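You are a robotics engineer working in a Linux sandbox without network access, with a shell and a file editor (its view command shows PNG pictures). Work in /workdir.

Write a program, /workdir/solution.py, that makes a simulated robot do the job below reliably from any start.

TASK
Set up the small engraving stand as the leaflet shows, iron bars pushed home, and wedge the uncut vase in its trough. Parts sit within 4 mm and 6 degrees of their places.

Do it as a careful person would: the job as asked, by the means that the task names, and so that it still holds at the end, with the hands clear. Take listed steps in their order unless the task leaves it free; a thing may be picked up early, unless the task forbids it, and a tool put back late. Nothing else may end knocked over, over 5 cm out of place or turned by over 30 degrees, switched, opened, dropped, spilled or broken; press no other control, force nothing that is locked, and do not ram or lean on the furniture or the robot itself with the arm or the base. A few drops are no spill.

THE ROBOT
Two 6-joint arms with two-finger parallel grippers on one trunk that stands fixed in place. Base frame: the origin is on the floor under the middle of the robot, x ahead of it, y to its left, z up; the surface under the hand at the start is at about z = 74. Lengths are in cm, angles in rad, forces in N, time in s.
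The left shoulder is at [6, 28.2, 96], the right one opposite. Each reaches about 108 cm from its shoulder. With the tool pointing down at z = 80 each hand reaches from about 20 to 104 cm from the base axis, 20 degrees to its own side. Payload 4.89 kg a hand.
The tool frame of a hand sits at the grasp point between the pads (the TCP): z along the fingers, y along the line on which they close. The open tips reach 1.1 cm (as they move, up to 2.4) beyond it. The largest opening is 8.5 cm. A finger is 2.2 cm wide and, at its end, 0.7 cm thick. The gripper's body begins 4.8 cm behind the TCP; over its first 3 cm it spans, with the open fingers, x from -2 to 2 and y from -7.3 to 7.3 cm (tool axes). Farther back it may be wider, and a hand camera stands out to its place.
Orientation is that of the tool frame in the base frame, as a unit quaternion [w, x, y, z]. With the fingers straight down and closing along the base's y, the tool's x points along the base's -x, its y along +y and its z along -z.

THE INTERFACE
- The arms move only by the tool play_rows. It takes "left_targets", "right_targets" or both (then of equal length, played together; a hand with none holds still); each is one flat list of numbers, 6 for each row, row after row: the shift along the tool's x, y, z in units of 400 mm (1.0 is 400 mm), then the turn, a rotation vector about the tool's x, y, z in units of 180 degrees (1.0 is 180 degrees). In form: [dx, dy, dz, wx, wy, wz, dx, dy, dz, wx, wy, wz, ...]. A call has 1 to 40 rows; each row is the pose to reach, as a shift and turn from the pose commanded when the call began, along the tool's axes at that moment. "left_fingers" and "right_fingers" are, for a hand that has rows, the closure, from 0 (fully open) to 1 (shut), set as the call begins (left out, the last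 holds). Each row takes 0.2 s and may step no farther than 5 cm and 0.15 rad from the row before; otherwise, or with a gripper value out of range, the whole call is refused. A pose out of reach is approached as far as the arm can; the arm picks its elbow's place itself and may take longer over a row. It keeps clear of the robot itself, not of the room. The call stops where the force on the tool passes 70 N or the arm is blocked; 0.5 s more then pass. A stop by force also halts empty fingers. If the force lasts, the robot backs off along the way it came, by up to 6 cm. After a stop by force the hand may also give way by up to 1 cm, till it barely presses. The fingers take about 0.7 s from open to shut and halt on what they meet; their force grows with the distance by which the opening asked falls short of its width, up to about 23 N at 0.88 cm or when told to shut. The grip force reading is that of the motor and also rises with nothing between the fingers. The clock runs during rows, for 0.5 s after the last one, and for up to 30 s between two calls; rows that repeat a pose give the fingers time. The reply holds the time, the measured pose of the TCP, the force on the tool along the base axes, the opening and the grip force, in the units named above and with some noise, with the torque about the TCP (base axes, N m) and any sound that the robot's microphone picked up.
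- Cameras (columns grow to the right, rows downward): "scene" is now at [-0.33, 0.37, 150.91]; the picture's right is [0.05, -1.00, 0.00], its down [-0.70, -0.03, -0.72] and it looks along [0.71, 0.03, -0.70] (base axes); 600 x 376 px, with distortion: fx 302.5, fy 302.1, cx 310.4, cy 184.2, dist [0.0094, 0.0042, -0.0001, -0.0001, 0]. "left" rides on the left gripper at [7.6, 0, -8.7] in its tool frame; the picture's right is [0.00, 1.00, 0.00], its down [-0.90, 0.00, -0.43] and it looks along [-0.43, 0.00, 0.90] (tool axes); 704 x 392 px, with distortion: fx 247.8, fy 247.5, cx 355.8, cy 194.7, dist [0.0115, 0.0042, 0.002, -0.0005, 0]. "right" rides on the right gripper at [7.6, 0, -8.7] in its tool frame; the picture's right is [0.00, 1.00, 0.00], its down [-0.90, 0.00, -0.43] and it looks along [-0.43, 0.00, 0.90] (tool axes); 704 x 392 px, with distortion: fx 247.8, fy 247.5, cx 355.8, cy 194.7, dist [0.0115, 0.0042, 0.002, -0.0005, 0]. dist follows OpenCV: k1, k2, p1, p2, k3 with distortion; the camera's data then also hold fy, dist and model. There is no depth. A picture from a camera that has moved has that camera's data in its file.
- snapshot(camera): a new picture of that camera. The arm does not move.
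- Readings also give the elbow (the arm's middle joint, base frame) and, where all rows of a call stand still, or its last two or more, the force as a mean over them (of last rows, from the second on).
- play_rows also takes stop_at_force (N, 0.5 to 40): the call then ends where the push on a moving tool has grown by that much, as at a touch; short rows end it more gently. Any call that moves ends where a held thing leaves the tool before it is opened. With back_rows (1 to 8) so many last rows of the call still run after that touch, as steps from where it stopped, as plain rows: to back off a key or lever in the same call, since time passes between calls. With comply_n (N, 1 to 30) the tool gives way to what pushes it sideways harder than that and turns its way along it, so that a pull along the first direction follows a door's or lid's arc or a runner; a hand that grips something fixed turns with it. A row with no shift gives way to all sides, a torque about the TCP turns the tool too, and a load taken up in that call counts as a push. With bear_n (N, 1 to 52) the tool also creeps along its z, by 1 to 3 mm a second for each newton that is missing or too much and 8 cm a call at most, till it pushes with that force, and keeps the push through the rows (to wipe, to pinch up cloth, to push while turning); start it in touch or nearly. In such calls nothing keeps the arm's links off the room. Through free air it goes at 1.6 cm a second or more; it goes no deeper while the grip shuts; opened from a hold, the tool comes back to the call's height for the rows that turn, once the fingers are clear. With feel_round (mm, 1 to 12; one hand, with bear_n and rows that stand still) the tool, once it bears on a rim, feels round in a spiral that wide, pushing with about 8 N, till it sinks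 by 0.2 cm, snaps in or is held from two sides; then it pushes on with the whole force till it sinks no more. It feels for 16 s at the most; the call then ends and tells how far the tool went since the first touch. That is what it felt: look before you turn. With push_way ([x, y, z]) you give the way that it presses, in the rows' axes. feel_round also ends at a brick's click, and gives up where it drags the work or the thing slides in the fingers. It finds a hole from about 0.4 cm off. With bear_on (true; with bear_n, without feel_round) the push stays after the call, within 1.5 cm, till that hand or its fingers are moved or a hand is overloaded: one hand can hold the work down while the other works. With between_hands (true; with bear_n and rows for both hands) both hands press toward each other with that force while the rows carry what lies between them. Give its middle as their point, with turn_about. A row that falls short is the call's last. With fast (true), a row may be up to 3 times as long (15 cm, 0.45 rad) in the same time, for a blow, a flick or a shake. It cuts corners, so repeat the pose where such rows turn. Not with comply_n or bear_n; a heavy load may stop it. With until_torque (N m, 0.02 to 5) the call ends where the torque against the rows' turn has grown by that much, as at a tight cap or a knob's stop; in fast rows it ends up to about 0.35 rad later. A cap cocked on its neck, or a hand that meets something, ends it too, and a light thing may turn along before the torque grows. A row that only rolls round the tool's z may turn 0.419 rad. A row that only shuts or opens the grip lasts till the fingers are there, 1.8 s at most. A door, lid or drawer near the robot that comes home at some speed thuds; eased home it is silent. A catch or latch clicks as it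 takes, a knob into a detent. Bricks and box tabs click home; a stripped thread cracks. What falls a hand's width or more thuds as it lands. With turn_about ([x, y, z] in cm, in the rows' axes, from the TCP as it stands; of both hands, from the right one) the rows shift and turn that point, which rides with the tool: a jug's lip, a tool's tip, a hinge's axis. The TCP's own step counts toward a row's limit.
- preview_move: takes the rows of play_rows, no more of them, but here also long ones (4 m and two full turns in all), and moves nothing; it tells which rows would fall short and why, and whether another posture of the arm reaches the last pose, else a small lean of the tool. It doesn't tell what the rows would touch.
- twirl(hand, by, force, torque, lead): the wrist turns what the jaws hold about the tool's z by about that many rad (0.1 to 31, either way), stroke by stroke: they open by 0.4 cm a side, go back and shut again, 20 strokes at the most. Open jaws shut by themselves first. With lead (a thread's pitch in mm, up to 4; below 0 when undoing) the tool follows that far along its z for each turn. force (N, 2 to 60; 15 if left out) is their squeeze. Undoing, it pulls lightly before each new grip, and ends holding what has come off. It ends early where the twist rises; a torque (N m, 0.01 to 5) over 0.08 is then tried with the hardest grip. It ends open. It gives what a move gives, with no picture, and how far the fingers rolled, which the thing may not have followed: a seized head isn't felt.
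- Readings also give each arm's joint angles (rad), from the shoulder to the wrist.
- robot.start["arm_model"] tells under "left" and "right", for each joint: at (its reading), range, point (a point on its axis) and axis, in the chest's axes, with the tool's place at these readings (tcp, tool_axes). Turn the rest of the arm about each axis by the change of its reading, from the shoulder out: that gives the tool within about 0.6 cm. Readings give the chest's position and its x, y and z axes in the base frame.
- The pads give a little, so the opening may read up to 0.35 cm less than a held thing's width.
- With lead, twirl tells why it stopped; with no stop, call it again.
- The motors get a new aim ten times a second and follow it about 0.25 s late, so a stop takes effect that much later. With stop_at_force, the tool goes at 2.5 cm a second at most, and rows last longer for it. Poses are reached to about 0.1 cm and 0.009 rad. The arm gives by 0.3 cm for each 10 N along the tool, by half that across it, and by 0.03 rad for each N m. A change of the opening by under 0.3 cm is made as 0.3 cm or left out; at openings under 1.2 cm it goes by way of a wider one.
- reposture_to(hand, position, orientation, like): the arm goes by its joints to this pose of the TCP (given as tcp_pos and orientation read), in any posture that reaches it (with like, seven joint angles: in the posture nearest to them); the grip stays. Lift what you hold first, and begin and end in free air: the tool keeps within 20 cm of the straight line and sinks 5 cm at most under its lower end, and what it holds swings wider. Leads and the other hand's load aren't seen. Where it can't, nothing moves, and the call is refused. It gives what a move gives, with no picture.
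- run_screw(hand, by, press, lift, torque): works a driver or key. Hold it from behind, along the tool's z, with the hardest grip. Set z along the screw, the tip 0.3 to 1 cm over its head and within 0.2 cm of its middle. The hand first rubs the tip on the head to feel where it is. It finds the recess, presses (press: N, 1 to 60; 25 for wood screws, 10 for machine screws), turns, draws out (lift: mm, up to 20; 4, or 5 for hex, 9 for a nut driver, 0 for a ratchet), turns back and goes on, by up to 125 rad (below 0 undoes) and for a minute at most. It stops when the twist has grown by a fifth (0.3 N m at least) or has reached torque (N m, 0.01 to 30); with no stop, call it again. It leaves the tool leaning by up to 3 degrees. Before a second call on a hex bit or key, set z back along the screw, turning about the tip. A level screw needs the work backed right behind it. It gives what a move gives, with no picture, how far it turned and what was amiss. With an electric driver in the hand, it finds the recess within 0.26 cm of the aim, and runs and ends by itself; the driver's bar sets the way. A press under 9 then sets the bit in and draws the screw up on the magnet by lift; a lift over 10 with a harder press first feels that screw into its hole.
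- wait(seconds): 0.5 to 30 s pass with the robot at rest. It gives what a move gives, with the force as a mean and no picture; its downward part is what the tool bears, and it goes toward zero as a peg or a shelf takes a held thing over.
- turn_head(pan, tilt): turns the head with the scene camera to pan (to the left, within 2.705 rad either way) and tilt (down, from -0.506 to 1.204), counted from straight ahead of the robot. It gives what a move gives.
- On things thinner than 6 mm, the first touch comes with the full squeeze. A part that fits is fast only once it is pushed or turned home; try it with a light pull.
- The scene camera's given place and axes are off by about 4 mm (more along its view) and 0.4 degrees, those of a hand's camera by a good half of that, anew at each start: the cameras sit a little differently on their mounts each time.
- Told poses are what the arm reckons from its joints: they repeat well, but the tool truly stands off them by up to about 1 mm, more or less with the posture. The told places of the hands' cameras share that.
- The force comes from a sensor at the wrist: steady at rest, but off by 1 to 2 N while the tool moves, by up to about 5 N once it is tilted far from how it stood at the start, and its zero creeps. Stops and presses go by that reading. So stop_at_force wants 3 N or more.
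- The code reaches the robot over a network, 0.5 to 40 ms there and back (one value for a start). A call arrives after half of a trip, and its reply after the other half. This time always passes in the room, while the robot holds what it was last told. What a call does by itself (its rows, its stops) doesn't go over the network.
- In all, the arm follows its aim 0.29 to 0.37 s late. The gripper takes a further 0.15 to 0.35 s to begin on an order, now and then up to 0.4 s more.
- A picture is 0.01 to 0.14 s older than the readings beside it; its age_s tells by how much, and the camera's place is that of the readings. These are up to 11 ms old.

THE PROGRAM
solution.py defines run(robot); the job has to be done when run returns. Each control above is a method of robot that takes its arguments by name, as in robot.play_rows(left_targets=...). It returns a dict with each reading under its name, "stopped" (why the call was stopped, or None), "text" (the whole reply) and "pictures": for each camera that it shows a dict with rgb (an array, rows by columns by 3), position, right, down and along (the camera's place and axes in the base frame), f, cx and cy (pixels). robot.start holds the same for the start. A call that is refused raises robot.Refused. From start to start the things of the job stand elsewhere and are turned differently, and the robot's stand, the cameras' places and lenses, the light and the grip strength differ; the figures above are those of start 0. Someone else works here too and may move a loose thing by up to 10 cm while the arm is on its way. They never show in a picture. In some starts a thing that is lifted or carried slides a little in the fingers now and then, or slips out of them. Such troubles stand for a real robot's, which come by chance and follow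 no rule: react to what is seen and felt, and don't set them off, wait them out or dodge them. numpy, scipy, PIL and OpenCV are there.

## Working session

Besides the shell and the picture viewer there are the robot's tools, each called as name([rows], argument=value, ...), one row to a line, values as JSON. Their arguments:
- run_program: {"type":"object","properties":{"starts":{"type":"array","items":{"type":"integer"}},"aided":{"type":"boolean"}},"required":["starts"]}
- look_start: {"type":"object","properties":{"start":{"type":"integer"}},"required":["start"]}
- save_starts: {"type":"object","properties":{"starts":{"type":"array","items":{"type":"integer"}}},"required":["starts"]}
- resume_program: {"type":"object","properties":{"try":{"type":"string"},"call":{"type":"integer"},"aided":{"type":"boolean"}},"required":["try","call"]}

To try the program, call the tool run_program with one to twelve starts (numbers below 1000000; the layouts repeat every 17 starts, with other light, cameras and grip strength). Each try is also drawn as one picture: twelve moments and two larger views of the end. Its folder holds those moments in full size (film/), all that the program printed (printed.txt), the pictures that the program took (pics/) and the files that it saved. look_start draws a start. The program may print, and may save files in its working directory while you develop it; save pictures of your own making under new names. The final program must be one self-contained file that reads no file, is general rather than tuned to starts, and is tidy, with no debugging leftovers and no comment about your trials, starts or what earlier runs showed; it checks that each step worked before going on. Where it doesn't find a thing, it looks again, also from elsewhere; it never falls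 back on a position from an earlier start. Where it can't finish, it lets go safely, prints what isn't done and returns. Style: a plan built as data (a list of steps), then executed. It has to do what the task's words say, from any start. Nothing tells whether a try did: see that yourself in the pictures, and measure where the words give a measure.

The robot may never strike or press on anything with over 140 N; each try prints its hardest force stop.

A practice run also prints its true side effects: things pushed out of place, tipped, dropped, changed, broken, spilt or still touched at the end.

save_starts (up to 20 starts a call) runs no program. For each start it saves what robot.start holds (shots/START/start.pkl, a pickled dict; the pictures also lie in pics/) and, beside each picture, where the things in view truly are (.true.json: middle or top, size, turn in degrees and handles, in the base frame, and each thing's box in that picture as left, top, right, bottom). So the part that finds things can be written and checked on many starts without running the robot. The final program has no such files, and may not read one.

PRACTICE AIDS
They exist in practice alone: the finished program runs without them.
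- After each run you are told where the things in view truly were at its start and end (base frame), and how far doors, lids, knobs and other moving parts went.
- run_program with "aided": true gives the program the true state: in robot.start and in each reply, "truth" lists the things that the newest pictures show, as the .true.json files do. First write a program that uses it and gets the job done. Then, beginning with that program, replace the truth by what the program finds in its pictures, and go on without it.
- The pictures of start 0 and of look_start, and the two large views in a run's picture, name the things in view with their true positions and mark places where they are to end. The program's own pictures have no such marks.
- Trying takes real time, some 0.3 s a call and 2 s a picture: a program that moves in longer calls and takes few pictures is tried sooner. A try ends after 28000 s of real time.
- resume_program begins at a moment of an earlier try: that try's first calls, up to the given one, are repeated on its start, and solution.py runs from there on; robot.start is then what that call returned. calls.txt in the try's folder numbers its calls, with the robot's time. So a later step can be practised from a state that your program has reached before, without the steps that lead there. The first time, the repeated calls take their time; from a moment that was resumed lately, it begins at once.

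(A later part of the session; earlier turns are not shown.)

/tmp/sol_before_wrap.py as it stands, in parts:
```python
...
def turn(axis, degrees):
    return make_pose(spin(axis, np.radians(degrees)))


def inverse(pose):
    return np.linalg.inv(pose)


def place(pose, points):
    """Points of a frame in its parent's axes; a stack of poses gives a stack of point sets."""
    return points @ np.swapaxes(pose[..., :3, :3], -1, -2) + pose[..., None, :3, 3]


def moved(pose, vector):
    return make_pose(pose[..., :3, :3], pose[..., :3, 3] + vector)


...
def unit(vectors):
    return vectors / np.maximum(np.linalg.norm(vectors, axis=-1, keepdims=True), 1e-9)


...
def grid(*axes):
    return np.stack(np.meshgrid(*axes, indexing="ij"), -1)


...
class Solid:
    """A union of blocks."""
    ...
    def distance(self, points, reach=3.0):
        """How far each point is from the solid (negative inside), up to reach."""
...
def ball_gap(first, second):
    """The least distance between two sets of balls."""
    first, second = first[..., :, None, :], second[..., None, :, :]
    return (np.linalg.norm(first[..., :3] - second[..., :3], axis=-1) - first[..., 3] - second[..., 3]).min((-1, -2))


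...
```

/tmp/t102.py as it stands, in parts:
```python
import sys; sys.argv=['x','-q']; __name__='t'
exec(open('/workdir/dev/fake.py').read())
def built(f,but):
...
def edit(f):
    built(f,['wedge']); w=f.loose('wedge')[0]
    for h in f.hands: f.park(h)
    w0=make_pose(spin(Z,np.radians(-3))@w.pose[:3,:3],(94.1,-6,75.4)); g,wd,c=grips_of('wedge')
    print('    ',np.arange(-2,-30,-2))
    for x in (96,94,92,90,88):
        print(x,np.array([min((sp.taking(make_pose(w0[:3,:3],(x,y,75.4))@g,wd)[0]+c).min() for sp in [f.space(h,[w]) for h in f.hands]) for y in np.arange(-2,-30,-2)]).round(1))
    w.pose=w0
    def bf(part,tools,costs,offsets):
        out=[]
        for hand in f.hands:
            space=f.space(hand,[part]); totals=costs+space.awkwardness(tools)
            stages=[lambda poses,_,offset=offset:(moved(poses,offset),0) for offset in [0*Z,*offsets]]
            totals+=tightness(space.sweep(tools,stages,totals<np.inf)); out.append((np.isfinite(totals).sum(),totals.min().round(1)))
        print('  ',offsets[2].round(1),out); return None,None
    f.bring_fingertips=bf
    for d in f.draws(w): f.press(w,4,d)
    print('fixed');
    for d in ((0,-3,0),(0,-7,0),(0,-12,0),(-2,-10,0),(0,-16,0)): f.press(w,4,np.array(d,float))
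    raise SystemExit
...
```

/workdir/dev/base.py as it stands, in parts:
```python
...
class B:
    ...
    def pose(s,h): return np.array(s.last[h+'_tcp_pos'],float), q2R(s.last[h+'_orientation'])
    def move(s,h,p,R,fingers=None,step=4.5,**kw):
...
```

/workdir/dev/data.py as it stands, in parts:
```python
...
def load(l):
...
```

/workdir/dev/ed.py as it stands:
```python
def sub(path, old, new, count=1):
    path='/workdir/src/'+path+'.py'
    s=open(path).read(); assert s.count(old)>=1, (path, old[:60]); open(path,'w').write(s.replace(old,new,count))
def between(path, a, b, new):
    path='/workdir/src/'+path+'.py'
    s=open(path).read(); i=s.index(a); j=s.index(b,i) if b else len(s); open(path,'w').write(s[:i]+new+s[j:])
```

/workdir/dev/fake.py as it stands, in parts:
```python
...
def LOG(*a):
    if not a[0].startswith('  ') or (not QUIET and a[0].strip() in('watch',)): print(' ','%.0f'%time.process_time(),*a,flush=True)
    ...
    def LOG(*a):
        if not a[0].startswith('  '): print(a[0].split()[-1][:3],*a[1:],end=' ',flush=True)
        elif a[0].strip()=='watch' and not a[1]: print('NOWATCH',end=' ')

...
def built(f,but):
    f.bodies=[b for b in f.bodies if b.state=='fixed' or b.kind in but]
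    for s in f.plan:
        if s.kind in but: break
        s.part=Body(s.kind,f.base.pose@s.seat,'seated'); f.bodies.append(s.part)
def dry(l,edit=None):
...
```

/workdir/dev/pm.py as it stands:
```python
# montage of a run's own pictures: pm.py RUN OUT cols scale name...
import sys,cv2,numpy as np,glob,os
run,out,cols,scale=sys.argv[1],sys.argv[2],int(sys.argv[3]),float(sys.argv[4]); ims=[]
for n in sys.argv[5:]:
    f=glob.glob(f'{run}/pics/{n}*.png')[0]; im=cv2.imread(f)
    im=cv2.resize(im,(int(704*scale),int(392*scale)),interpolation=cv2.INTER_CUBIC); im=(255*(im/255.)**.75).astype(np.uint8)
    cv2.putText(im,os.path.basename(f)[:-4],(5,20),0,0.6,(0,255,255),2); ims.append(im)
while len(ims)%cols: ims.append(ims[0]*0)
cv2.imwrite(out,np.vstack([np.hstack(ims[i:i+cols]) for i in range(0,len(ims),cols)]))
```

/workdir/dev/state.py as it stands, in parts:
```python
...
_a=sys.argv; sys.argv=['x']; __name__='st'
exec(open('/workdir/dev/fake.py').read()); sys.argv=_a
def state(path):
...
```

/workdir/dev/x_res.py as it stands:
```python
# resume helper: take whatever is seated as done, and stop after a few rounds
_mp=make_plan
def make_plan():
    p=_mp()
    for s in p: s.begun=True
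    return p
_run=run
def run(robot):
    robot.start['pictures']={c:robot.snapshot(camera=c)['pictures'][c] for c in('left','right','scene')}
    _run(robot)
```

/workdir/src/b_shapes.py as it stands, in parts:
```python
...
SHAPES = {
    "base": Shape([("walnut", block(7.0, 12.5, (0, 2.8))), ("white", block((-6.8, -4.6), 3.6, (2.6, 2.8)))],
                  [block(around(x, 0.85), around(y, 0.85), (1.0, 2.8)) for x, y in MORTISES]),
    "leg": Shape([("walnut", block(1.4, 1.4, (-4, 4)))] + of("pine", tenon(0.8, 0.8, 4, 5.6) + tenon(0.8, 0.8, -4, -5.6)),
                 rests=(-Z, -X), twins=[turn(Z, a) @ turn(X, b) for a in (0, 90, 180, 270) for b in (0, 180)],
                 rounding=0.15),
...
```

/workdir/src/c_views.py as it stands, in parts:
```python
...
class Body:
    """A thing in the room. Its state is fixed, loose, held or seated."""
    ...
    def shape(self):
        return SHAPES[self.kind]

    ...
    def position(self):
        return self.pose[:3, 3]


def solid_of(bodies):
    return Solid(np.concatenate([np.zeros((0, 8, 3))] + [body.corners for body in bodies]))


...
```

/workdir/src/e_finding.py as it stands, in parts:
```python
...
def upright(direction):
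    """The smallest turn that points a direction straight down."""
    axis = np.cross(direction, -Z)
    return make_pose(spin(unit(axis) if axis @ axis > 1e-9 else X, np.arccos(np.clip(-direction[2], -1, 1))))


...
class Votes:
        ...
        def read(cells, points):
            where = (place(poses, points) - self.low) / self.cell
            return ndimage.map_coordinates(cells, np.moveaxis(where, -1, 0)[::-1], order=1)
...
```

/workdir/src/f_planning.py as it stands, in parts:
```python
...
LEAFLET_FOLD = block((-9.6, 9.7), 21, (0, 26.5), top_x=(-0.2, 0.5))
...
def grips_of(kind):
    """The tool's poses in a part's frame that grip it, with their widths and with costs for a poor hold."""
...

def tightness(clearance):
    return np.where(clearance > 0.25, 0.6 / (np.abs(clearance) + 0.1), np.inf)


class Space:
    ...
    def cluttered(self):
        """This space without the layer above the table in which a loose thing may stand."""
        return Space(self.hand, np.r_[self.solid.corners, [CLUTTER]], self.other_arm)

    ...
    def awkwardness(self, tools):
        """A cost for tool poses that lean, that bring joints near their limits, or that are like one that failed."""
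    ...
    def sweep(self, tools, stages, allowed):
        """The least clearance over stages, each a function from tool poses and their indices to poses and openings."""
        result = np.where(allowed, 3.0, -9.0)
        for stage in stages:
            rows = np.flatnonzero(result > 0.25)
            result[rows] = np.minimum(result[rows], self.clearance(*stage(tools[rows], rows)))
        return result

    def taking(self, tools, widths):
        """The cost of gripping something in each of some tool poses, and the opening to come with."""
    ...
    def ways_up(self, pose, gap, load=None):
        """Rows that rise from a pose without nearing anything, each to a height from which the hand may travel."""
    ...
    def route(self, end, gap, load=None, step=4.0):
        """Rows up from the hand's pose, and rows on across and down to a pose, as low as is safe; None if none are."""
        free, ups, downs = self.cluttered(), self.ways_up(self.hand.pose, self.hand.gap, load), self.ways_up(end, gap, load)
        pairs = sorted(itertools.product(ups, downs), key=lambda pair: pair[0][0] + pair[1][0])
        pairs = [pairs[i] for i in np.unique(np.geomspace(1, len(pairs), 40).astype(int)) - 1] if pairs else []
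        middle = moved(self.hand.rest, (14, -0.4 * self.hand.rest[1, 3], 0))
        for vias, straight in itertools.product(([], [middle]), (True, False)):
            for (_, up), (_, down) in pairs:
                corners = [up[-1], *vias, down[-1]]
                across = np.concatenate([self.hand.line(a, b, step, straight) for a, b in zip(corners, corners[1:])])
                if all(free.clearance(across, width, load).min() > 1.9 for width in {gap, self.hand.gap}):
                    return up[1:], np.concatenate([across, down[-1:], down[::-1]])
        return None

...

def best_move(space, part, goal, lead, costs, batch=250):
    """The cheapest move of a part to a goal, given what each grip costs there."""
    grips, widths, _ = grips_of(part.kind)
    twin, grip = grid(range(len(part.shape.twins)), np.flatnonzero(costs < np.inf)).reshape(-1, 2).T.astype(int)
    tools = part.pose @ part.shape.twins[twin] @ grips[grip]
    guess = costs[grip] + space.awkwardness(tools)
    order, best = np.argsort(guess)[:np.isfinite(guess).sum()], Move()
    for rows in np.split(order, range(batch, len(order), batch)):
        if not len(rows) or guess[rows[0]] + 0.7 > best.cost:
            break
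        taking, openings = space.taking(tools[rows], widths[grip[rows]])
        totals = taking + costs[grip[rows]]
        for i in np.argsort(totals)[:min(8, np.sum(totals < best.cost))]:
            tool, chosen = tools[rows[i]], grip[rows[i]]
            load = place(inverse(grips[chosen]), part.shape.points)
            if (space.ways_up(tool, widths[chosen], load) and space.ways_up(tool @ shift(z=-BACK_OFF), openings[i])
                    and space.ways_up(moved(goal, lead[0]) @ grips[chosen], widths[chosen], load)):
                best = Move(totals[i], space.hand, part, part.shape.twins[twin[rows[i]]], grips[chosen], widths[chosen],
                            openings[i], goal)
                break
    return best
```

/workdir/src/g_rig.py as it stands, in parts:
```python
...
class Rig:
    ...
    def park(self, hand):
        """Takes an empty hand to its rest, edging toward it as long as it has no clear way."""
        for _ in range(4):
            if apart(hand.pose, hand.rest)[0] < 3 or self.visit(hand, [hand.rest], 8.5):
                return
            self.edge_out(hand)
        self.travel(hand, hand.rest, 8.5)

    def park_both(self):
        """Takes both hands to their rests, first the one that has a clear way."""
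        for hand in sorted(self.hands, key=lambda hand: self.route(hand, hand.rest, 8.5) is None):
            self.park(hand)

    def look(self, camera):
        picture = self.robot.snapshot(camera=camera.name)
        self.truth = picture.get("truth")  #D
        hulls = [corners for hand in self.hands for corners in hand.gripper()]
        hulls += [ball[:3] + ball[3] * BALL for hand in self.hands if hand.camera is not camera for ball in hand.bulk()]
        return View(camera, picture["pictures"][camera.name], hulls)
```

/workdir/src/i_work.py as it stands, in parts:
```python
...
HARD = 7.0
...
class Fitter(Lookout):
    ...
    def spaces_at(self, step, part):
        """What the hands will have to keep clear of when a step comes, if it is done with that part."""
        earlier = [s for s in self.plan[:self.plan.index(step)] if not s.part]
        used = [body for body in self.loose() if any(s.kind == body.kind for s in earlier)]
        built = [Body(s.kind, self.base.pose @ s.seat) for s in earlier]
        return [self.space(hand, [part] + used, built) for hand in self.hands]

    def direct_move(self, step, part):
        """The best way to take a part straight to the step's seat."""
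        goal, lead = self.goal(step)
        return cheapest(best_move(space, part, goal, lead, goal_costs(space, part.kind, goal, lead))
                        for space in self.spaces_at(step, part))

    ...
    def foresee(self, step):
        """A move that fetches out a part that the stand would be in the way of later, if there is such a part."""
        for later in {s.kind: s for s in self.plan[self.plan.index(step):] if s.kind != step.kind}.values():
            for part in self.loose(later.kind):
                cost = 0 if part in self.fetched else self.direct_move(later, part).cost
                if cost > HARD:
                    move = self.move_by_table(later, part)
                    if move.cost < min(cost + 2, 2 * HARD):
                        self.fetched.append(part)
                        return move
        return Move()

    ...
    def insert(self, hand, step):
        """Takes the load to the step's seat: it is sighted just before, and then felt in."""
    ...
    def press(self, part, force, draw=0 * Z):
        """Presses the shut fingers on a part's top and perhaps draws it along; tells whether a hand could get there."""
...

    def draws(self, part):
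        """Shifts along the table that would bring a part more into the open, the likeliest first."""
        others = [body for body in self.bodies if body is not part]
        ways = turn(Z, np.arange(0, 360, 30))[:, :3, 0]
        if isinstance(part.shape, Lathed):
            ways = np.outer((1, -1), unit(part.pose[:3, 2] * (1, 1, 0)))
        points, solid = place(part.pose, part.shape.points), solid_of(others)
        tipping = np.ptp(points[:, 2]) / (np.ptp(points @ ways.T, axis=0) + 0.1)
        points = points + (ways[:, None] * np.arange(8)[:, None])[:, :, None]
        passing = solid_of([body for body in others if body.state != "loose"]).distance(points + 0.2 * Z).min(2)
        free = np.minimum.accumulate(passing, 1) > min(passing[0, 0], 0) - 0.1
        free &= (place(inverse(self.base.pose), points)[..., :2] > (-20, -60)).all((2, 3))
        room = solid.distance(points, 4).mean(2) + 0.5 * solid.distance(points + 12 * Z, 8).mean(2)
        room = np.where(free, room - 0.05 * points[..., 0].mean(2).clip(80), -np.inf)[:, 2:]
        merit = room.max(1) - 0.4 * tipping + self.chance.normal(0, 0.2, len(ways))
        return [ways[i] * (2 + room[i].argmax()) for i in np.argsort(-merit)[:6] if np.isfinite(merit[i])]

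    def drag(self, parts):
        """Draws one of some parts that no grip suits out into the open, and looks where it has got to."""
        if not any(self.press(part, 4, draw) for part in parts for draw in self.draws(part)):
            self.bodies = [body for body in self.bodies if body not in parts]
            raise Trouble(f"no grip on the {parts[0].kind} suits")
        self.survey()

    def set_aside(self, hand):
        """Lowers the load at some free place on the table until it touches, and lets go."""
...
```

```bash
cd /workdir && grep -n "def route" -A16 src/f_planning.py && grep -n "def park_both" -A6 src/g_rig.py && grep -n "def foresee" -A16 src/i_work.py && cat > /tmp/e1.py <<'EOF'
import sys; sys.path.insert(0,'/workdir/dev')
from ed import *
sub('f_planning','''        free, ups, downs = self.cluttered(), self.ways_up(self.hand.pose''','''        if ball_gap(self.hand.sweep(end[None]), self.other_arm) < 0.25:
            return None
        free, ups, downs = self.cluttered(), self.ways_up(self.hand.pose''')
sub('f_planning','''def best_move(space''','''def taking_cost(spaces, kind, pose):
    """The cost of the easiest way for a hand to grip a kind of part in some pose, judged by a sample of its grips."""
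    grips, widths, costs = grips_of(kind)
    twin, grip = grid(range(len(SHAPES[kind].twins)), range(len(grips))).reshape(-1, 2).T
    tools, best = pose @ SHAPES[kind].twins[twin] @ grips[grip], np.inf
    for space in spaces:
        guess = costs[grip] + space.awkwardness(tools)
        rows = np.argsort(guess)[thinned(np.isfinite(guess).sum(), 400)]
        best = (space.taking(tools[rows], widths[grip[rows]])[0] + costs[grip[rows]]).min(initial=best)
    return best


def best_move(space''')
sub('f_planning','''        pairs = [pairs[i] for i in np.unique(np.geomspace(1, len(pairs), 40).astype(int)) - 1] if pairs else []
''','''        pairs = [pairs[i] for i in thinned(len(pairs), 40)]
''')
sub('f_planning','''def tightness(clearance):''','''def thinned(length, count):
    """At most count indices into a ranked list: all of the first few, and ever fewer of the later ones."""
    return np.unique(np.geomspace(1, max(length, 1), count).astype(int))[:length] - 1


def tightness(clearance):''')
between('g_rig','    def park_both','    def look','''    def park_both(self):
        """Takes both hands to their rests, first the one that has a clear way; one that is held up tries again last."""
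        order = sorted(self.hands, key=lambda hand: self.route(hand, hand.rest, 8.5) is None)
        with contextlib.suppress(Trouble):
            self.park(order[0])
        for hand in reversed(order):
            self.park(hand)

''')
sub('i_work','''                    if move.cost < min(cost + 2, 2 * HARD):''','''                    shut_in = taking_cost(self.spaces_at(later, part), part.kind, part.pose) > HARD
                    LOG("   foresee", part.kind, cost, move.cost, shut_in)  #D
                    if move.cost < (cost + 2 * HARD if shut_in else min(cost + 2, 2 * HARD)):''')
between('i_work','    def draws','    def drag','''    def draws(self, part):
        """Shifts along the table that would bring a part to where it can be gripped, the likeliest first."""
        others = [body for body in self.bodies if body is not part]
        ways = turn(Z, np.arange(0, 360, 30))[:, :3, 0]
        if isinstance(part.shape, Lathed):
            ways = np.outer((1, -1), unit(part.pose[:3, 2] * (1, 1, 0)))
        points, shifts = place(part.pose, part.shape.points), ways[:, None] * np.arange(16)[:, None]
        tipping = np.ptp(points[:, 2]) / (np.ptp(points @ ways.T, axis=0) + 0.1)
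        points = points + shifts[:, :, None] + 0.2 * Z
        fixed, loose = [solid_of([body for body in others if (body.state == "loose") == wanted]).distance(points).min(2)
                        for wanted in (False, True)]
        free = np.minimum.accumulate(fixed, 1) > min(fixed[0, 0], 0) - 0.1
        free &= (place(inverse(self.base.pose), points)[..., :2] > (-20, -60)).all((2, 3))
        shoving = np.minimum.accumulate(loose, 1) < min(loose[0, 0], 0) - 0.1
        spaces, rated = [self.space(hand, [part]) for hand in self.hands], []
        for way in range(len(ways)):
            before = 2 * HARD
            for length in filter(lambda length: free[way, length], (2, 4, 7, 11, 15)):
                cost = min(taking_cost(spaces, part.kind, moved(part.pose, shifts[way, length])), 2 * HARD)
                rated.append((cost + 0.2 * before + 0.1 * length + tipping[way] + 3 * shoving[way, length]
                              + self.chance.normal(0, 0.4), way, length))
                before = cost
        return [shifts[way, length] for _, way, length in sorted(rated)[:10]]

''')
EOF
python /tmp/e1.py && sed -i 's/^    print(.    .,np.arange(-2,-30,-2))/    t0=time.process_time(); w.pose=w0 if 0 else w.pose/; s/^    for x in (96,94,92,90,88):/    for x in ():/' /tmp/t102.py && time OMP_NUM_THREADS=1 python /tmp/t102.py
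```

```text
139:    def route(self, end, gap, load=None, step=4.0):
140-        """Rows up from the hand's pose, and rows on across and down to a pose, as low as is safe; None if none are."""
141-        free, ups, downs = self.cluttered(), self.ways_up(self.hand.pose, self.hand.gap, load), self.ways_up(end, gap, load)
142-        pairs = sorted(itertools.product(ups, downs), key=lambda pair: pair[0][0] + pair[1][0])
143-        pairs = [pairs[i] for i in np.unique(np.geomspace(1, len(pairs), 40).astype(int)) - 1] if pairs else []
144-        middle = moved(self.hand.rest, (14, -0.4 * self.hand.rest[1, 3], 0))
145-        for vias, straight in itertools.product(([], [middle]), (True, False)):
146-            for (_, up), (_, down) in pairs:
147-                corners = [up[-1], *vias, down[-1]]
148-                across = np.concatenate([self.hand.line(a, b, step, straight) for a, b in zip(corners, corners[1:])])
149-                if all(free.clearance(across, width, load).min() > 1.9 for width in {gap, self.hand.gap}):
150-                    return up[1:], np.concatenate([across, down[-1:], down[::-1]])
151-        return None
152-
153-    def first_clear(self, tools, costs):
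154-        """Those of some tool poses that stand well clear of everything, cheapest first."""
155-        order, free = np.argsort(costs)[:np.isfinite(costs).sum()], self.cluttered()
119:    def park_both(self):
120-        """Takes both hands to their rests, first the one that has a clear way."""
121-        for hand in sorted(self.hands, key=lambda hand: self.route(hand, hand.rest, 8.5) is None):
122-            self.park(hand)
123-
124-    def look(self, camera):
125-        picture = self.robot.snapshot(camera=camera.name)
82:    def foresee(self, step):
83-        """A move that fetches out a part that the stand would be in the way of later, if there is such a part."""
84-        for later in {s.kind: s for s in self.plan[self.plan.index(step):] if s.kind != step.kind}.values():
85-            for part in self.loose(later.kind):
86-                cost = 0 if part in self.fetched else self.direct_move(later, part).cost
87-                if cost > HARD:
88-                    move = self.move_by_table(later, part)
89-                    if move.cost < min(cost + 2, 2 * HARD):
90-                        self.fetched.append(part)
91-                        return move
92-        return Move()
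93-
94-    def take(self, move):
95-        """Looks at a part from just above it, grips it and checks the grip."""
96-        hand, part = move.hand, move.part
97-        hand.attempt = part.pose @ move.twin @ move.grip
98-        self.travel(hand, hand.attempt @ shift(z=-BACK_OFF), move.opening)
   [ -0. -11.   0.] [(np.int64(0), np.float64(inf)), (np.int64(224), np.float64(1.1))]
   [ -0. -15.   0.] [(np.int64(0), np.float64(inf)), (np.int64(221), np.float64(1.1))]
   [-0. -7.  0.] [(np.int64(0), np.float64(inf)), (np.int64(224), np.float64(1.1))]
   [-3.5  2.   0. ] [(np.int64(0), np.float64(inf)), (np.int64(112), np.float64(2.2))]
   [-1.   1.7  0. ] [(np.int64(0), np.float64(inf)), (np.int64(170), np.float64(1.6))]
   [-2.  0.  0.] [(np.int64(0), np.float64(inf)), (np.int64(206), np.float64(1.3))]
   [-1.  -1.7  0. ] [(np.int64(0), np.float64(inf)), (np.int64(224), np.float64(1.1))]
   [ 1.  -1.7  0. ] [(np.int64(0), np.float64(inf)), (np.int64(212), np.float64(1.1))]
   [1.7 1.  0. ] [(np.int64(0), np.float64(inf)), (np.int64(168), np.float64(1.2))]
   [-1.7  1.   0. ] [(np.int64(0), np.float64(inf)), (np.int64(182), np.float64(1.5))]
fixed
   [ 0. -3.  0.] [(np.int64(0), np.float64(inf)), (np.int64(224), np.float64(1.1))]
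   [ 0. -7.  0.] [(np.int64(0), np.float64(inf)), (np.int64(224), np.float64(1.1))]
   [  0. -12.   0.] [(np.int64(0), np.float64(inf)), (np.int64(223), np.float64(1.1))]
   [ -2. -10.   0.] [(np.int64(0), np.float64(inf)), (np.int64(220), np.float64(1.1))]
   [  0. -16.   0.] [(np.int64(0), np.float64(inf)), (np.int64(221), np.float64(1.1))]
real	0m8.602s
user	0m8.035s
sys	0m0.500s
```

```bash
cd /workdir && cat > dev/t_drop.py <<'EOF'
# random dropped parts around the built stand: can they be gripped, or drawn to where they can?
import sys; seed,N=int(sys.argv[1]),int(sys.argv[2]); sys.argv=['x','-q']; __name__='t'
exec(open('/workdir/dev/fake.py').read()); LOG=lambda *a:0
rng=np.random.default_rng(seed)
class Stop(Exception): pass
def edit(f):
    kind=rng.choice(['bar','cleat','wedge','wedge','cleat','vase','bearer','leg'])
    order=['leg','bearer','plank','bar','cleat','vase','wedge']; rest=order[order.index(kind):]
    built(f,rest); w=f.loose(kind)[0]
    if kind in('leg','bearer'):
        for s in [s for s in f.plan if s.kind==kind][:-1]:
            f.bodies.remove([b for b in f.loose(kind) if b is not w][0]); s.part=Body(s.kind,f.base.pose@s.seat,'seated'); f.bodies.append(s.part)
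    for h in f.hands: f.park(h)
    solid=solid_of([b for b in f.bodies if b is not w]); leaf=Solid(place([b for b in f.bodies if b.kind=='leaflet'][0].pose,LEAFLET_FOLD[None]))
    while True:
        R=turn(Z,rng.uniform(0,360))@upright(w.shape.rests[rng.integers(len(w.shape.rests))])
        if np.ptp(place(R,w.shape.points)[:,2])>6 and rng.random()<.9: continue
        xy=rng.normal(0,(11,16)); on=abs(xy[0])<6 and abs(xy[1])<11.5
        P=moved(R,f.base.position+(*xy,2.8*on-place(R,w.shape.points)[:,2].min()))
        pts=place(P,w.shape.points)+.1*Z
        if xy[0]>-19 and min(solid.distance(pts).min(),leaf.distance(pts).min())>0 and not (f.space(f.hands[0],[w]).solid.distance(pts)<0).any(): break
    w.pose=P; spaces=[f.space(h,[w]) for h in f.hands]; c=taking_cost(spaces,kind,P); out='grip %.1f'%c
    if c==np.inf:
        step=[s for s in f.plan if not s.part][0]; d=f.direct_move(step,w).cost; out='nogrip(direct %.1f)'%d
        got=[]
        def bf(part,tools,costs,offsets):
            for space in spaces:
                totals=costs+space.awkwardness(tools)
                stages=[lambda poses,_,offset=offset:(moved(poses,offset),0) for offset in [0*Z,*offsets]]
                totals+=tightness(space.sweep(tools,stages,totals<np.inf))
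                if np.isfinite(totals).any(): got.append(offsets[2]); raise Stop
            return None,None
        f.bring_fingertips=bf
        try:
            for d in f.draws(w): f.press(w,4,d)
            out+=' STUCK'
        except Stop: out+=' draw %s -> %.1f'%(got[0].round(),taking_cost(spaces,kind,moved(P,got[0])))
    print(kind,'C',f.base.position[:2],'at',(P[:3,3]-f.base.position).round(1),out,flush=True); raise Stop
for i in range(N):
    try: dry(int(rng.integers(17)),edit)
    except Stop: pass
EOF
(OMP_NUM_THREADS=1 timeout 540 python dev/t_drop.py 1 200 > /tmp/drop1.txt 2>&1 & OMP_NUM_THREADS=1 timeout 540 python dev/t_drop.py 2 200 > /tmp/drop2.txt 2>&1; wait); cat /tmp/drop[12].txt | wc -l; cat /tmp/drop[12].txt | grep -c " grip"; cat /tmp/drop[12].txt | grep -v " grip" | sort -k2,2 | cut -c1-130
```

```text
400
306
bar C [ 56.5 -15. ] at [ 1.7 -2.9  3.6] nogrip(direct inf) STUCK
bar C [ 61.5 -10. ] at [  8.2 -31.2   0.8] nogrip(direct 5.1) draw [10.  5. -0.] -> 4.4
bar C [ 71.5 -15. ] at [8.1 4.7 0.8] nogrip(direct inf) STUCK
bar C [61.5  5. ] at [ 9.2 14.7  0.8] nogrip(direct 6.8) draw [ 4. -1.  0.] -> 5.5
bar C [61.5  5. ] at [-8.5 18.9  0.8] nogrip(direct 6.5) draw [-3.  2. -0.] -> 4.3
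bar C [66.5  0. ] at [-1.1 -6.3  3.6] nogrip(direct inf) draw [ 1. -7. -0.] -> 4.1
bar C [66.5  5. ] at [-12.8   5.8   0.8] nogrip(direct 5.4) draw [-1. -4. -0.] -> 4.9
bar C [66.5  5. ] at [4.1 4.  3.6] nogrip(direct inf) draw [-14.  -6.   0.] -> 1.0
bar C [66.5 -5. ] at [-9.4 12.8  0.8] nogrip(direct 10.5) draw [-5. -5. -0.] -> 5.5
bar C [71.5 -5. ] at [ 19.  -20.4   0.8] nogrip(direct 10.5) draw [-2.  3. -0.] -> 4.3
bar C [71.5 -5. ] at [0.4 0.4 3.6] nogrip(direct inf) draw [ 1. -1. -0.] -> inf
bar C [76.5  0. ] at [14.1  2.1  0.8] nogrip(direct 7.1) draw [-1. -4. -0.] -> 5.1
bar C [76.5 -5. ] at [11.9 10.8  0.8] nogrip(direct inf) draw [-12.   9.   0.] -> 5.8
bearer C [66.5  0. ] at [11.   6.3  1.6] nogrip(direct inf) draw [4. 6. 0.] -> 3.3
cleat C [ 56.5 -15. ] at [ -1.5 -11.4   5.2] nogrip(direct inf) draw [-4. -6.  0.] -> 1.3
cleat C [ 56.5 -15. ] at [ 4.6 -2.3  5.2] nogrip(direct inf) draw [6. 3. 0.] -> 1.6
cleat C [ 56.5 -15. ] at [-0.  10.4  5.2] nogrip(direct inf) STUCK
cleat C [ 56.5 -15. ] at [-1.6 -5.8  5.2] nogrip(direct inf) draw [-13.   7.   0.] -> 1.0
cleat C [ 61.5 -10. ] at [-11.9   6.4   1.2] nogrip(direct inf) draw [-4.  0.  0.] -> 2.5
cleat C [ 61.5 -10. ] at [-4.6 -0.4  5.2] nogrip(direct inf) draw [-11.   0.   0.] -> 0.8
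cleat C [ 71.5 -15. ] at [ 4.9 -4.1  5.2] nogrip(direct inf) draw [4. 0. 0.] -> 1.0
cleat C [ 71.5 -15. ] at [-0.1 11.   5.2] nogrip(direct inf) STUCK
cleat C [ 71.5 -15. ] at [-2.   3.3  5.2] nogrip(direct inf) STUCK
cleat C [ 71.5 -15. ] at [-2.7 -2.8  5.2] nogrip(direct inf) draw [-13.   7.   0.] -> 0.8
cleat C [ 71.5 -15. ] at [0.6 3.5 5.2] nogrip(direct inf) STUCK
cleat C [61.5  5. ] at [ 0.3 -0.9  5.2] nogrip(direct inf) STUCK
cleat C [61.5  5. ] at [ 3.  -5.3  5.2] nogrip(direct inf) draw [1. 2. 0.] -> inf
cleat C [61.5  5. ] at [ 5.1 16.   2.4] nogrip(direct 4.9) draw [13. -8.  0.] -> 1.0
cleat C [61.5  5. ] at [-0.4 -3.2  4. ] nogrip(direct inf) STUCK
cleat C [61.5  5. ] at [-11.1 -10.6   1.2] nogrip(direct inf) draw [-6.  3.  0.] -> 2.2
cleat C [66.5  0. ] at [ 0.3 -5.1  5.2] nogrip(direct inf) STUCK
cleat C [66.5  0. ] at [-4.1  5.5  6.1] nogrip(direct inf) draw [-10.  -6.   0.] -> 0.8
cleat C [66.5  0. ] at [2.6 0.7 4. ] nogrip(direct inf) STUCK
cleat C [66.5  5. ] at [-2.8 -1.9  4. ] nogrip(direct inf) draw [-11.   0.   0.] -> 1.5
cleat C [71.5  5. ] at [-2.8  0.1  5.2] nogrip(direct inf) draw [-11.   0.   0.] -> 0.9
cleat C [71.5  5. ] at [13.7 13.5  1.2] nogrip(direct inf) draw [0. 4. 0.] -> 2.2
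cleat C [71.5 -5. ] at [-1.9  0.9  5.2] nogrip(direct inf) draw [-13.   7.   0.] -> 1.2
cleat C [71.5 -5. ] at [-3.4  2.4  5.2] nogrip(direct inf) draw [-13.   7.   0.] -> 0.9
cleat C [71.5 -5. ] at [-3.8  2.5  4. ] nogrip(direct inf) draw [-11.   0.   0.] -> 1.5
cleat C [71.5 -5. ] at [-4.  -2.3  4. ] nogrip(direct inf) draw [-11.   0.   0.] -> 1.4
cleat C [71.5 -5. ] at [-9.7  5.9  2.4] nogrip(direct inf) draw [-6.  3.  0.] -> 1.1
cleat C [71.5 -5. ] at [9.5 5.  2.4] nogrip(direct inf) draw [ 3. -2.  0.] -> 1.1
cleat C [76.5  0. ] at [2.9 0.4 4. ] nogrip(direct inf) STUCK
cleat C [76.5  0. ] at [20.1 24.9  2.4] nogrip(direct inf) draw [-6.  3.  0.] -> 0.9
cleat C [76.5  5. ] at [-5.3 -2.7  4. ] nogrip(direct inf) draw [-11.   0.   0.] -> 1.3
cleat C [76.5  5. ] at [20.1 -2.3  2.4] nogrip(direct inf) draw [-5. 10.  0.] -> 1.1
cleat C [76.5 -5. ] at [-1.2  2.2  4. ] nogrip(direct inf) draw [-15.   0.   0.] -> 1.4
cleat C [76.5 -5. ] at [-4.9 -4.5  4. ] nogrip(direct inf) draw [-11.   0.   0.] -> 1.4
leg C [ 71.5 -10. ] at [ 4.7 -5.3  4.2] nogrip(direct 6.1) draw [2. 3. 0.] -> 1.3
leg C [ 71.5 -10. ] at [0.9 9.5 4.2] nogrip(direct inf) draw [4. 6. 0.] -> 1.3
leg C [ 71.5 -15. ] at [-10.4 -21.8   1.4] nogrip(direct inf) draw [2. 0. 0.] -> 2.9
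leg C [61.5  5. ] at [9.1 7.9 1.4] nogrip(direct inf) draw [ 3. -2.  0.] -> 1.5
leg C [66.5  5. ] at [-13.1  -4.8   1.4] nogrip(direct inf) draw [0. 4. 0.] -> 3.3
leg C [71.5  5. ] at [ -0.  -26.6   1.4] nogrip(direct inf) draw [-6.  3.  0.] -> 1.5
leg C [71.5  5. ] at [ 9.6 -9.5  1.4] nogrip(direct inf) draw [ 4. -6.  0.] -> 1.6
leg C [76.5  5. ] at [-9.1 -2.1  1.4] nogrip(direct inf) draw [-6.  3.  0.] -> 1.5
vase C [ 71.5 -10. ] at [-4.8  2.5  6. ] nogrip(direct inf) draw [-2. -0. -0.] -> 1.5
vase C [66.5  5. ] at [-1.   5.2  6. ] nogrip(direct inf) STUCK
vase C [71.5  5. ] at [-0.4 -5.3  6. ] nogrip(direct inf) draw [-0. -2. -0.] -> inf
vase C [76.5 -5. ] at [2.1 2.1 6. ] nogrip(direct inf) draw [ 4.  1. -0.] -> inf
wedge C [ 56.5 -15. ] at [ 1.3 -1.3  4.2] nogrip(direct inf) draw [-15.   0.   0.] -> 1.1
wedge C [ 56.5 -15. ] at [1.  8.8 4.2] nogrip(direct inf) STUCK
wedge C [ 61.5 -10. ] at [-5.4  1.8  4.2] nogrip(direct inf) draw [-7.  0.  0.] -> 4.9
wedge C [ 61.5 -10. ] at [-8.3 16.   1.4] nogrip(direct inf) draw [-6.  3.  0.] -> 4.8
wedge C [ 61.5 -10. ] at [-9.7 -6.2  1.4] nogrip(direct inf) draw [-6.  3.  0.] -> 4.8
wedge C [ 71.5 -10. ] at [  0.1 -11.4   3.7] nogrip(direct inf) draw [ -8. -13.   0.] -> 1.1
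wedge C [ 71.5 -10. ] at [ 1.1 -3.8  7.2] nogrip(direct inf) STUCK
wedge C [ 71.5 -15. ] at [20.5 13.6  1.4] nogrip(direct inf) draw [-7. 13.  0.] -> 1.8
wedge C [61.5  5. ] at [ 0.4 -0.6  4.2] nogrip(direct inf) draw [-11.   0.   0.] -> 1.1
wedge C [61.5  5. ] at [ 1.5 -5.7  3.7] nogrip(direct inf) STUCK
wedge C [61.5  5. ] at [ 13.  -10.1   1.4] nogrip(direct inf) draw [ 6. 10.  0.] -> 4.8
wedge C [61.5  5. ] at [-2.  -1.5  4.2] nogrip(direct inf) draw [-13.  -8.   0.] -> 1.0
wedge C [61.5  5. ] at [-3.9  0.2  4.2] nogrip(direct inf) draw [-11.   0.   0.] -> 1.0
wedge C [66.5  0. ] at [ 9.5 -0.6  1.4] nogrip(direct inf) draw [ 6. 10.  0.] -> 5.2
wedge C [66.5  0. ] at [-0.5 16.1  1.4] nogrip(direct inf) draw [-3.  2.  0.] -> 5.1
wedge C [66.5  0. ] at [-0.9  4.6  4.2] nogrip(direct inf) STUCK
wedge C [66.5  5. ] at [ -7.4 -14.9   0.9] nogrip(direct inf) draw [-2. -3.  0.] -> 2.0
wedge C [66.5  5. ] at [-0.7  3.6  4.2] nogrip(direct inf) STUCK
wedge C [66.5  5. ] at [-1.7  3.3  4.2] nogrip(direct inf) draw [-7.  0.  0.] -> 4.3
wedge C [66.5  5. ] at [-3.9  5.1  4.2] nogrip(direct inf) draw [ -8. -13.   0.] -> 4.5
wedge C [66.5  5. ] at [1.6 2.3 4.2] nogrip(direct inf) draw [-15.   0.   0.] -> 4.6
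wedge C [66.5  5. ] at [10.9 -8.8  1.4] nogrip(direct inf) draw [ 6. -4.  0.] -> 5.0
wedge C [66.5  5. ] at [3.  0.2 4.2] nogrip(direct inf) draw [7. 0. 0.] -> 4.4
wedge C [66.5 -5. ] at [-2.4 -2.2  4.2] nogrip(direct inf) draw [-11.   0.   0.] -> 4.8
wedge C [66.5 -5. ] at [19.6 -5.   1.4] nogrip(direct inf) draw [ -6. -10.   0.] -> 5.0
wedge C [71.5  5. ] at [ 2.6 -0.4  4.2] nogrip(direct inf) draw [-15.   0.   0.] -> 0.9
wedge C [71.5 -5. ] at [11.6  1.5  1.4] nogrip(direct inf) draw [-0. -4.  0.] -> inf
wedge C [76.5  0. ] at [-8.8 -3.9  1.4] nogrip(direct inf) draw [-7. 13.  0.] -> 1.7
wedge C [76.5  0. ] at [10.  -0.7  4.4] nogrip(direct inf) draw [-0. -7.  0.] -> 2.5
wedge C [76.5  5. ] at [0.6 2.3 4.2] nogrip(direct inf) draw [-15.   0.   0.] -> 0.9
wedge C [76.5  5. ] at [4.3 1.3 7.2] nogrip(direct inf) STUCK
wedge C [76.5 -5. ] at [-2.   1.1  3.7] nogrip(direct inf) draw [-15.   0.   0.] -> 0.9
wedge C [76.5 -5. ] at [14.6  4.3  1.4] nogrip(direct inf) STUCK
wedge C [76.5 -5. ] at [3.4 1.7 4.2] nogrip(direct inf) STUCK
```

```bash
cd /workdir && python - <<'EOF'
import sys; sys.path.insert(0,'/workdir/dev')
from ed import *
sub('i_work','shut_in = taking_cost(','shut_in = cost == np.inf and taking_cost(')
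sub('i_work','(cost + 2 * HARD if shut_in','(np.inf if shut_in')
EOF
python - <<'EOF'
import glob,json,os
for r in ('026_start105',):
  L=[]
  for f in sorted(glob.glob(f'/workdir/runs/{r}/pics/*.json'),key=lambda f:int(os.path.basename(f).split('_')[0])):
    j=json.load(open(f)); p=j['position']; n=os.path.basename(f)[:-5]
    L.append('.' if 113<p[2]<115 else ' %s%s'%(n.split('_')[0]+n.split('_')[1][0],[round(x) for x in p]))
  print(''.join(L).replace(', ',','))
EOF
```

```text
 000l[56,22,108] 000s[-1,-1,150] 000r[48,-34,116] 004s[-1,-1,150]............... 047r[83,-37,93] 056r[54,-70,88] 063r[54,-70,93] 069l[58,23,97] 079l[69,-6,94] 080r[57,-23,95] 083l[69,-7,91] 084r[56,-23,95] 089l[69,-7,98] 090r[57,-23,95] 097r[74,2,95] 106r[76,-33,92] 107l[64,-13,97] 111r[76,-33,89] 112l[64,-13,97] 117r[76,-34,96] 118l[64,-13,97] 124l[68,18,98] 133l[60,-6,96] 134r[48,-23,97] 136l[56,-6,94] 137r[48,-23,97] 140l[56,-6,90] 141r[48,-23,97] 146l[54,-6,97] 147r[48,-23,97]............... 188r[74,-7,99] 195r[75,-73,93]............... 241r[52,-7,84] 250r[76,-8,99] 251l[58,0,93] 254r[76,-7,96] 255l[58,0,93] 260r[76,-12,101] 261l[58,0,93] 266r[68,-64,98]............... 310l[47,30,98] 319l[67,1,96] 320r[80,-28,95] 325l[67,1,96] 326r[80,-28,95] 329l[67,1,93] 330r[80,-28,95] 334l[67,1,100] 335r[80,-28,95]......................................................................................................... 625r[54,-34,89] 633r[67,-31,97] 634l[52,-11,92] 637r[67,-31,94] 638l[52,-11,92] 642r[67,-37,96] 643l[52,-11,92] 648r[50,-34,93] 657r[64,-6,100] 658l[67,19,102] 661r[64,-7,97] 662l[67,19,102] 666r[64,-7,104] 667l[67,19,102] 671r[86,-15,93].............................. 753l[89,-5,93] 762l[84,50,91] 763r[70,25,92] 769l[85,54,94] 770r[70,25,92] 774l[66,37,83] 783l[72,-23,103] 784r[68,-42,99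] 787l[72,-23,100] 788r[68,-42,99] 792l[69,-24,106] 793r[68,-42,99] 798r[66,-45,94] 806r[72,-9,106] 807l[46,-6,107] 810r[72,-9,101] 811l[46,-6,107] 815r[72,-10,108] 816l[46,-6,107] 820l[69,7,93] 828l[45,-6,99] 829r[52,-22,102] 833l[56,-7,100] 834r[52,-22,102] 838l[56,-6,107] 839r[52,-22,102]............... 885l[60,34,92] 894l[45,-23,99] 895r[52,-39,102] 899l[55,-24,99] 900r[52,-39,102] 904l[55,-24,106] 905r[52,-39,102]............... 950r[82,-27,95] 958r[60,-1,94] 959l[81,15,106] 963r[60,-1,90] 964l[81,15,106] 968r[53,-1,92] 969l[81,15,106] 973r[58,-55,94] 981r[72,-5,110] 982l[48,-14,112] 989r[72,-5,102] 990l[48,-14,112] 994r[72,-4,109] 995l[48,-14,112] 999r[77,-56,84]. 1008l[52,-30,107] 1012r[72,-25,110] 1013l[52,-30,107]. 1018l[52,-30,107]...............
```

View /workdir/runs/026_start105/film.png

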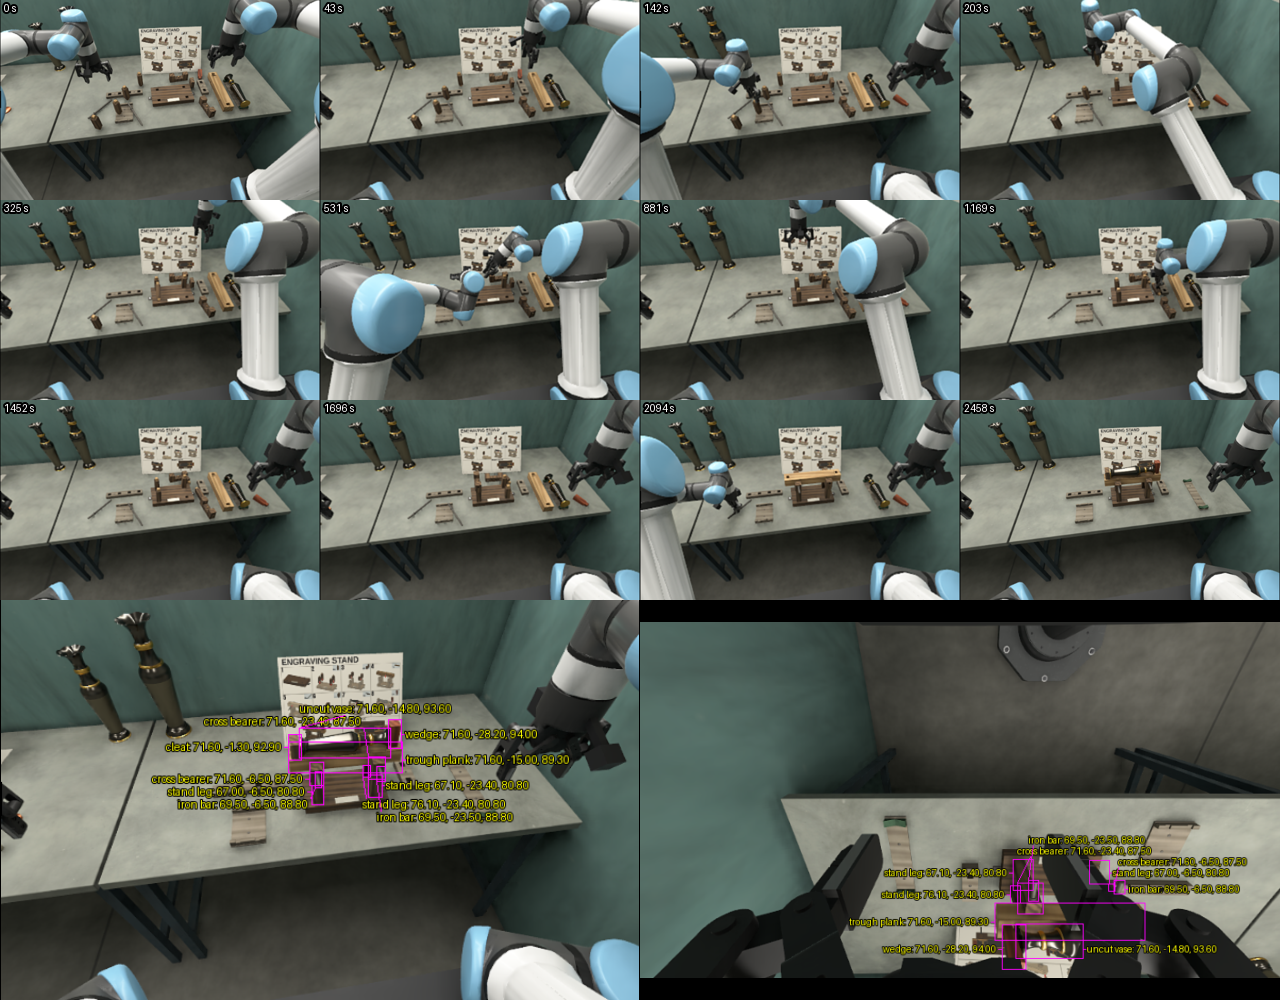

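```bash
cd /workdir && python dev/pm.py runs/026_start105 pics/m105.png 3 0.75 133 134 136 137 140 141 146 147 188 195 241 250
```

```text
(no output)
```

View /workdir/pics/m105.png

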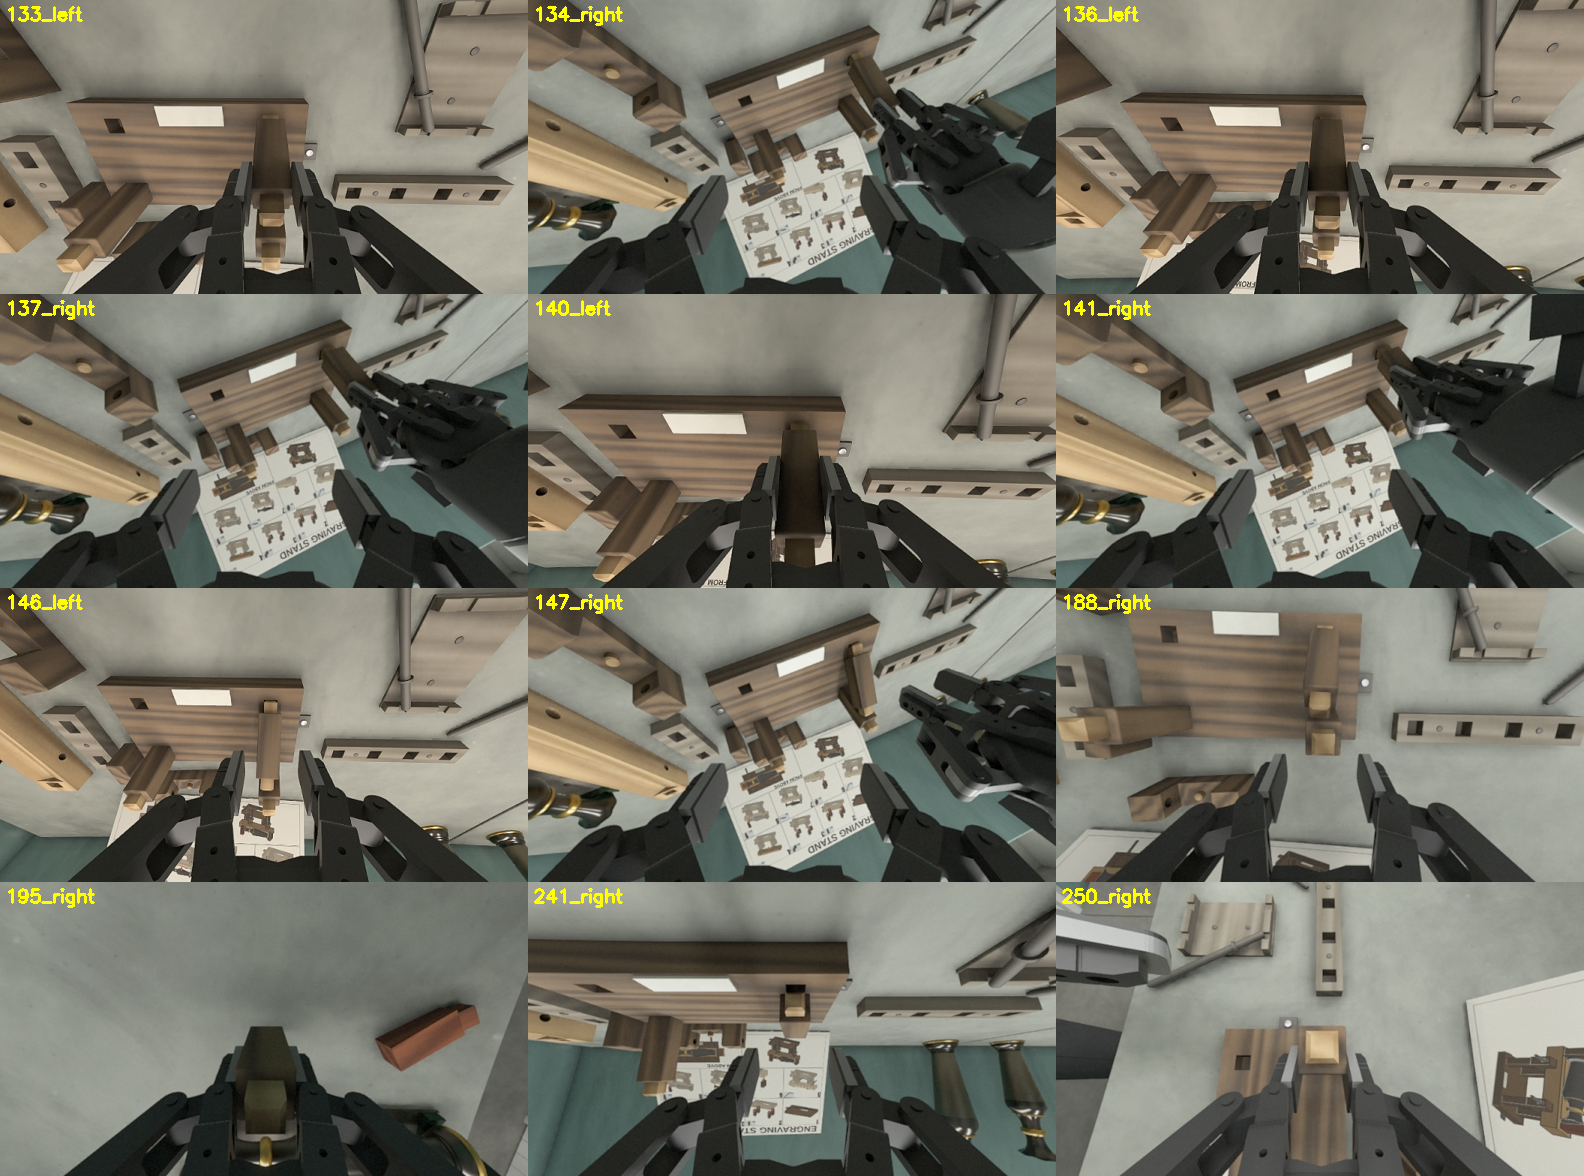

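```bash
cd /workdir && grep -n "def still_holds" -A10 src/i_work.py; python dev/build.py dev/x_res.py
```

```text
172:    def still_holds(self, hand, cameras):
173-        """Looks whether the load still lies in the fingers as it did."""
174-        views, others = [self.look(camera) for camera in cameras], [body for body in self.bodies if body is not hand.load]
175-        support, _, area = coverage(hand.load, views, [view.render(others) for view in views])
176-        LOG("   holds %.2f %.1f" % (support, area))  #D
177-        return support > 0.45 or area < 2
178-
179-    def insert(self, hand, step):
180-        """Takes the load to the step's seat: it is sighted just before, and then felt in."""
181-        (goal, lead), way = self.goal(step), self.way_in(step)
182-        sideways = np.array([self.base.pose[:3, 1], np.cross(way, self.base.pose[:3, 1])])
2147 lines
```

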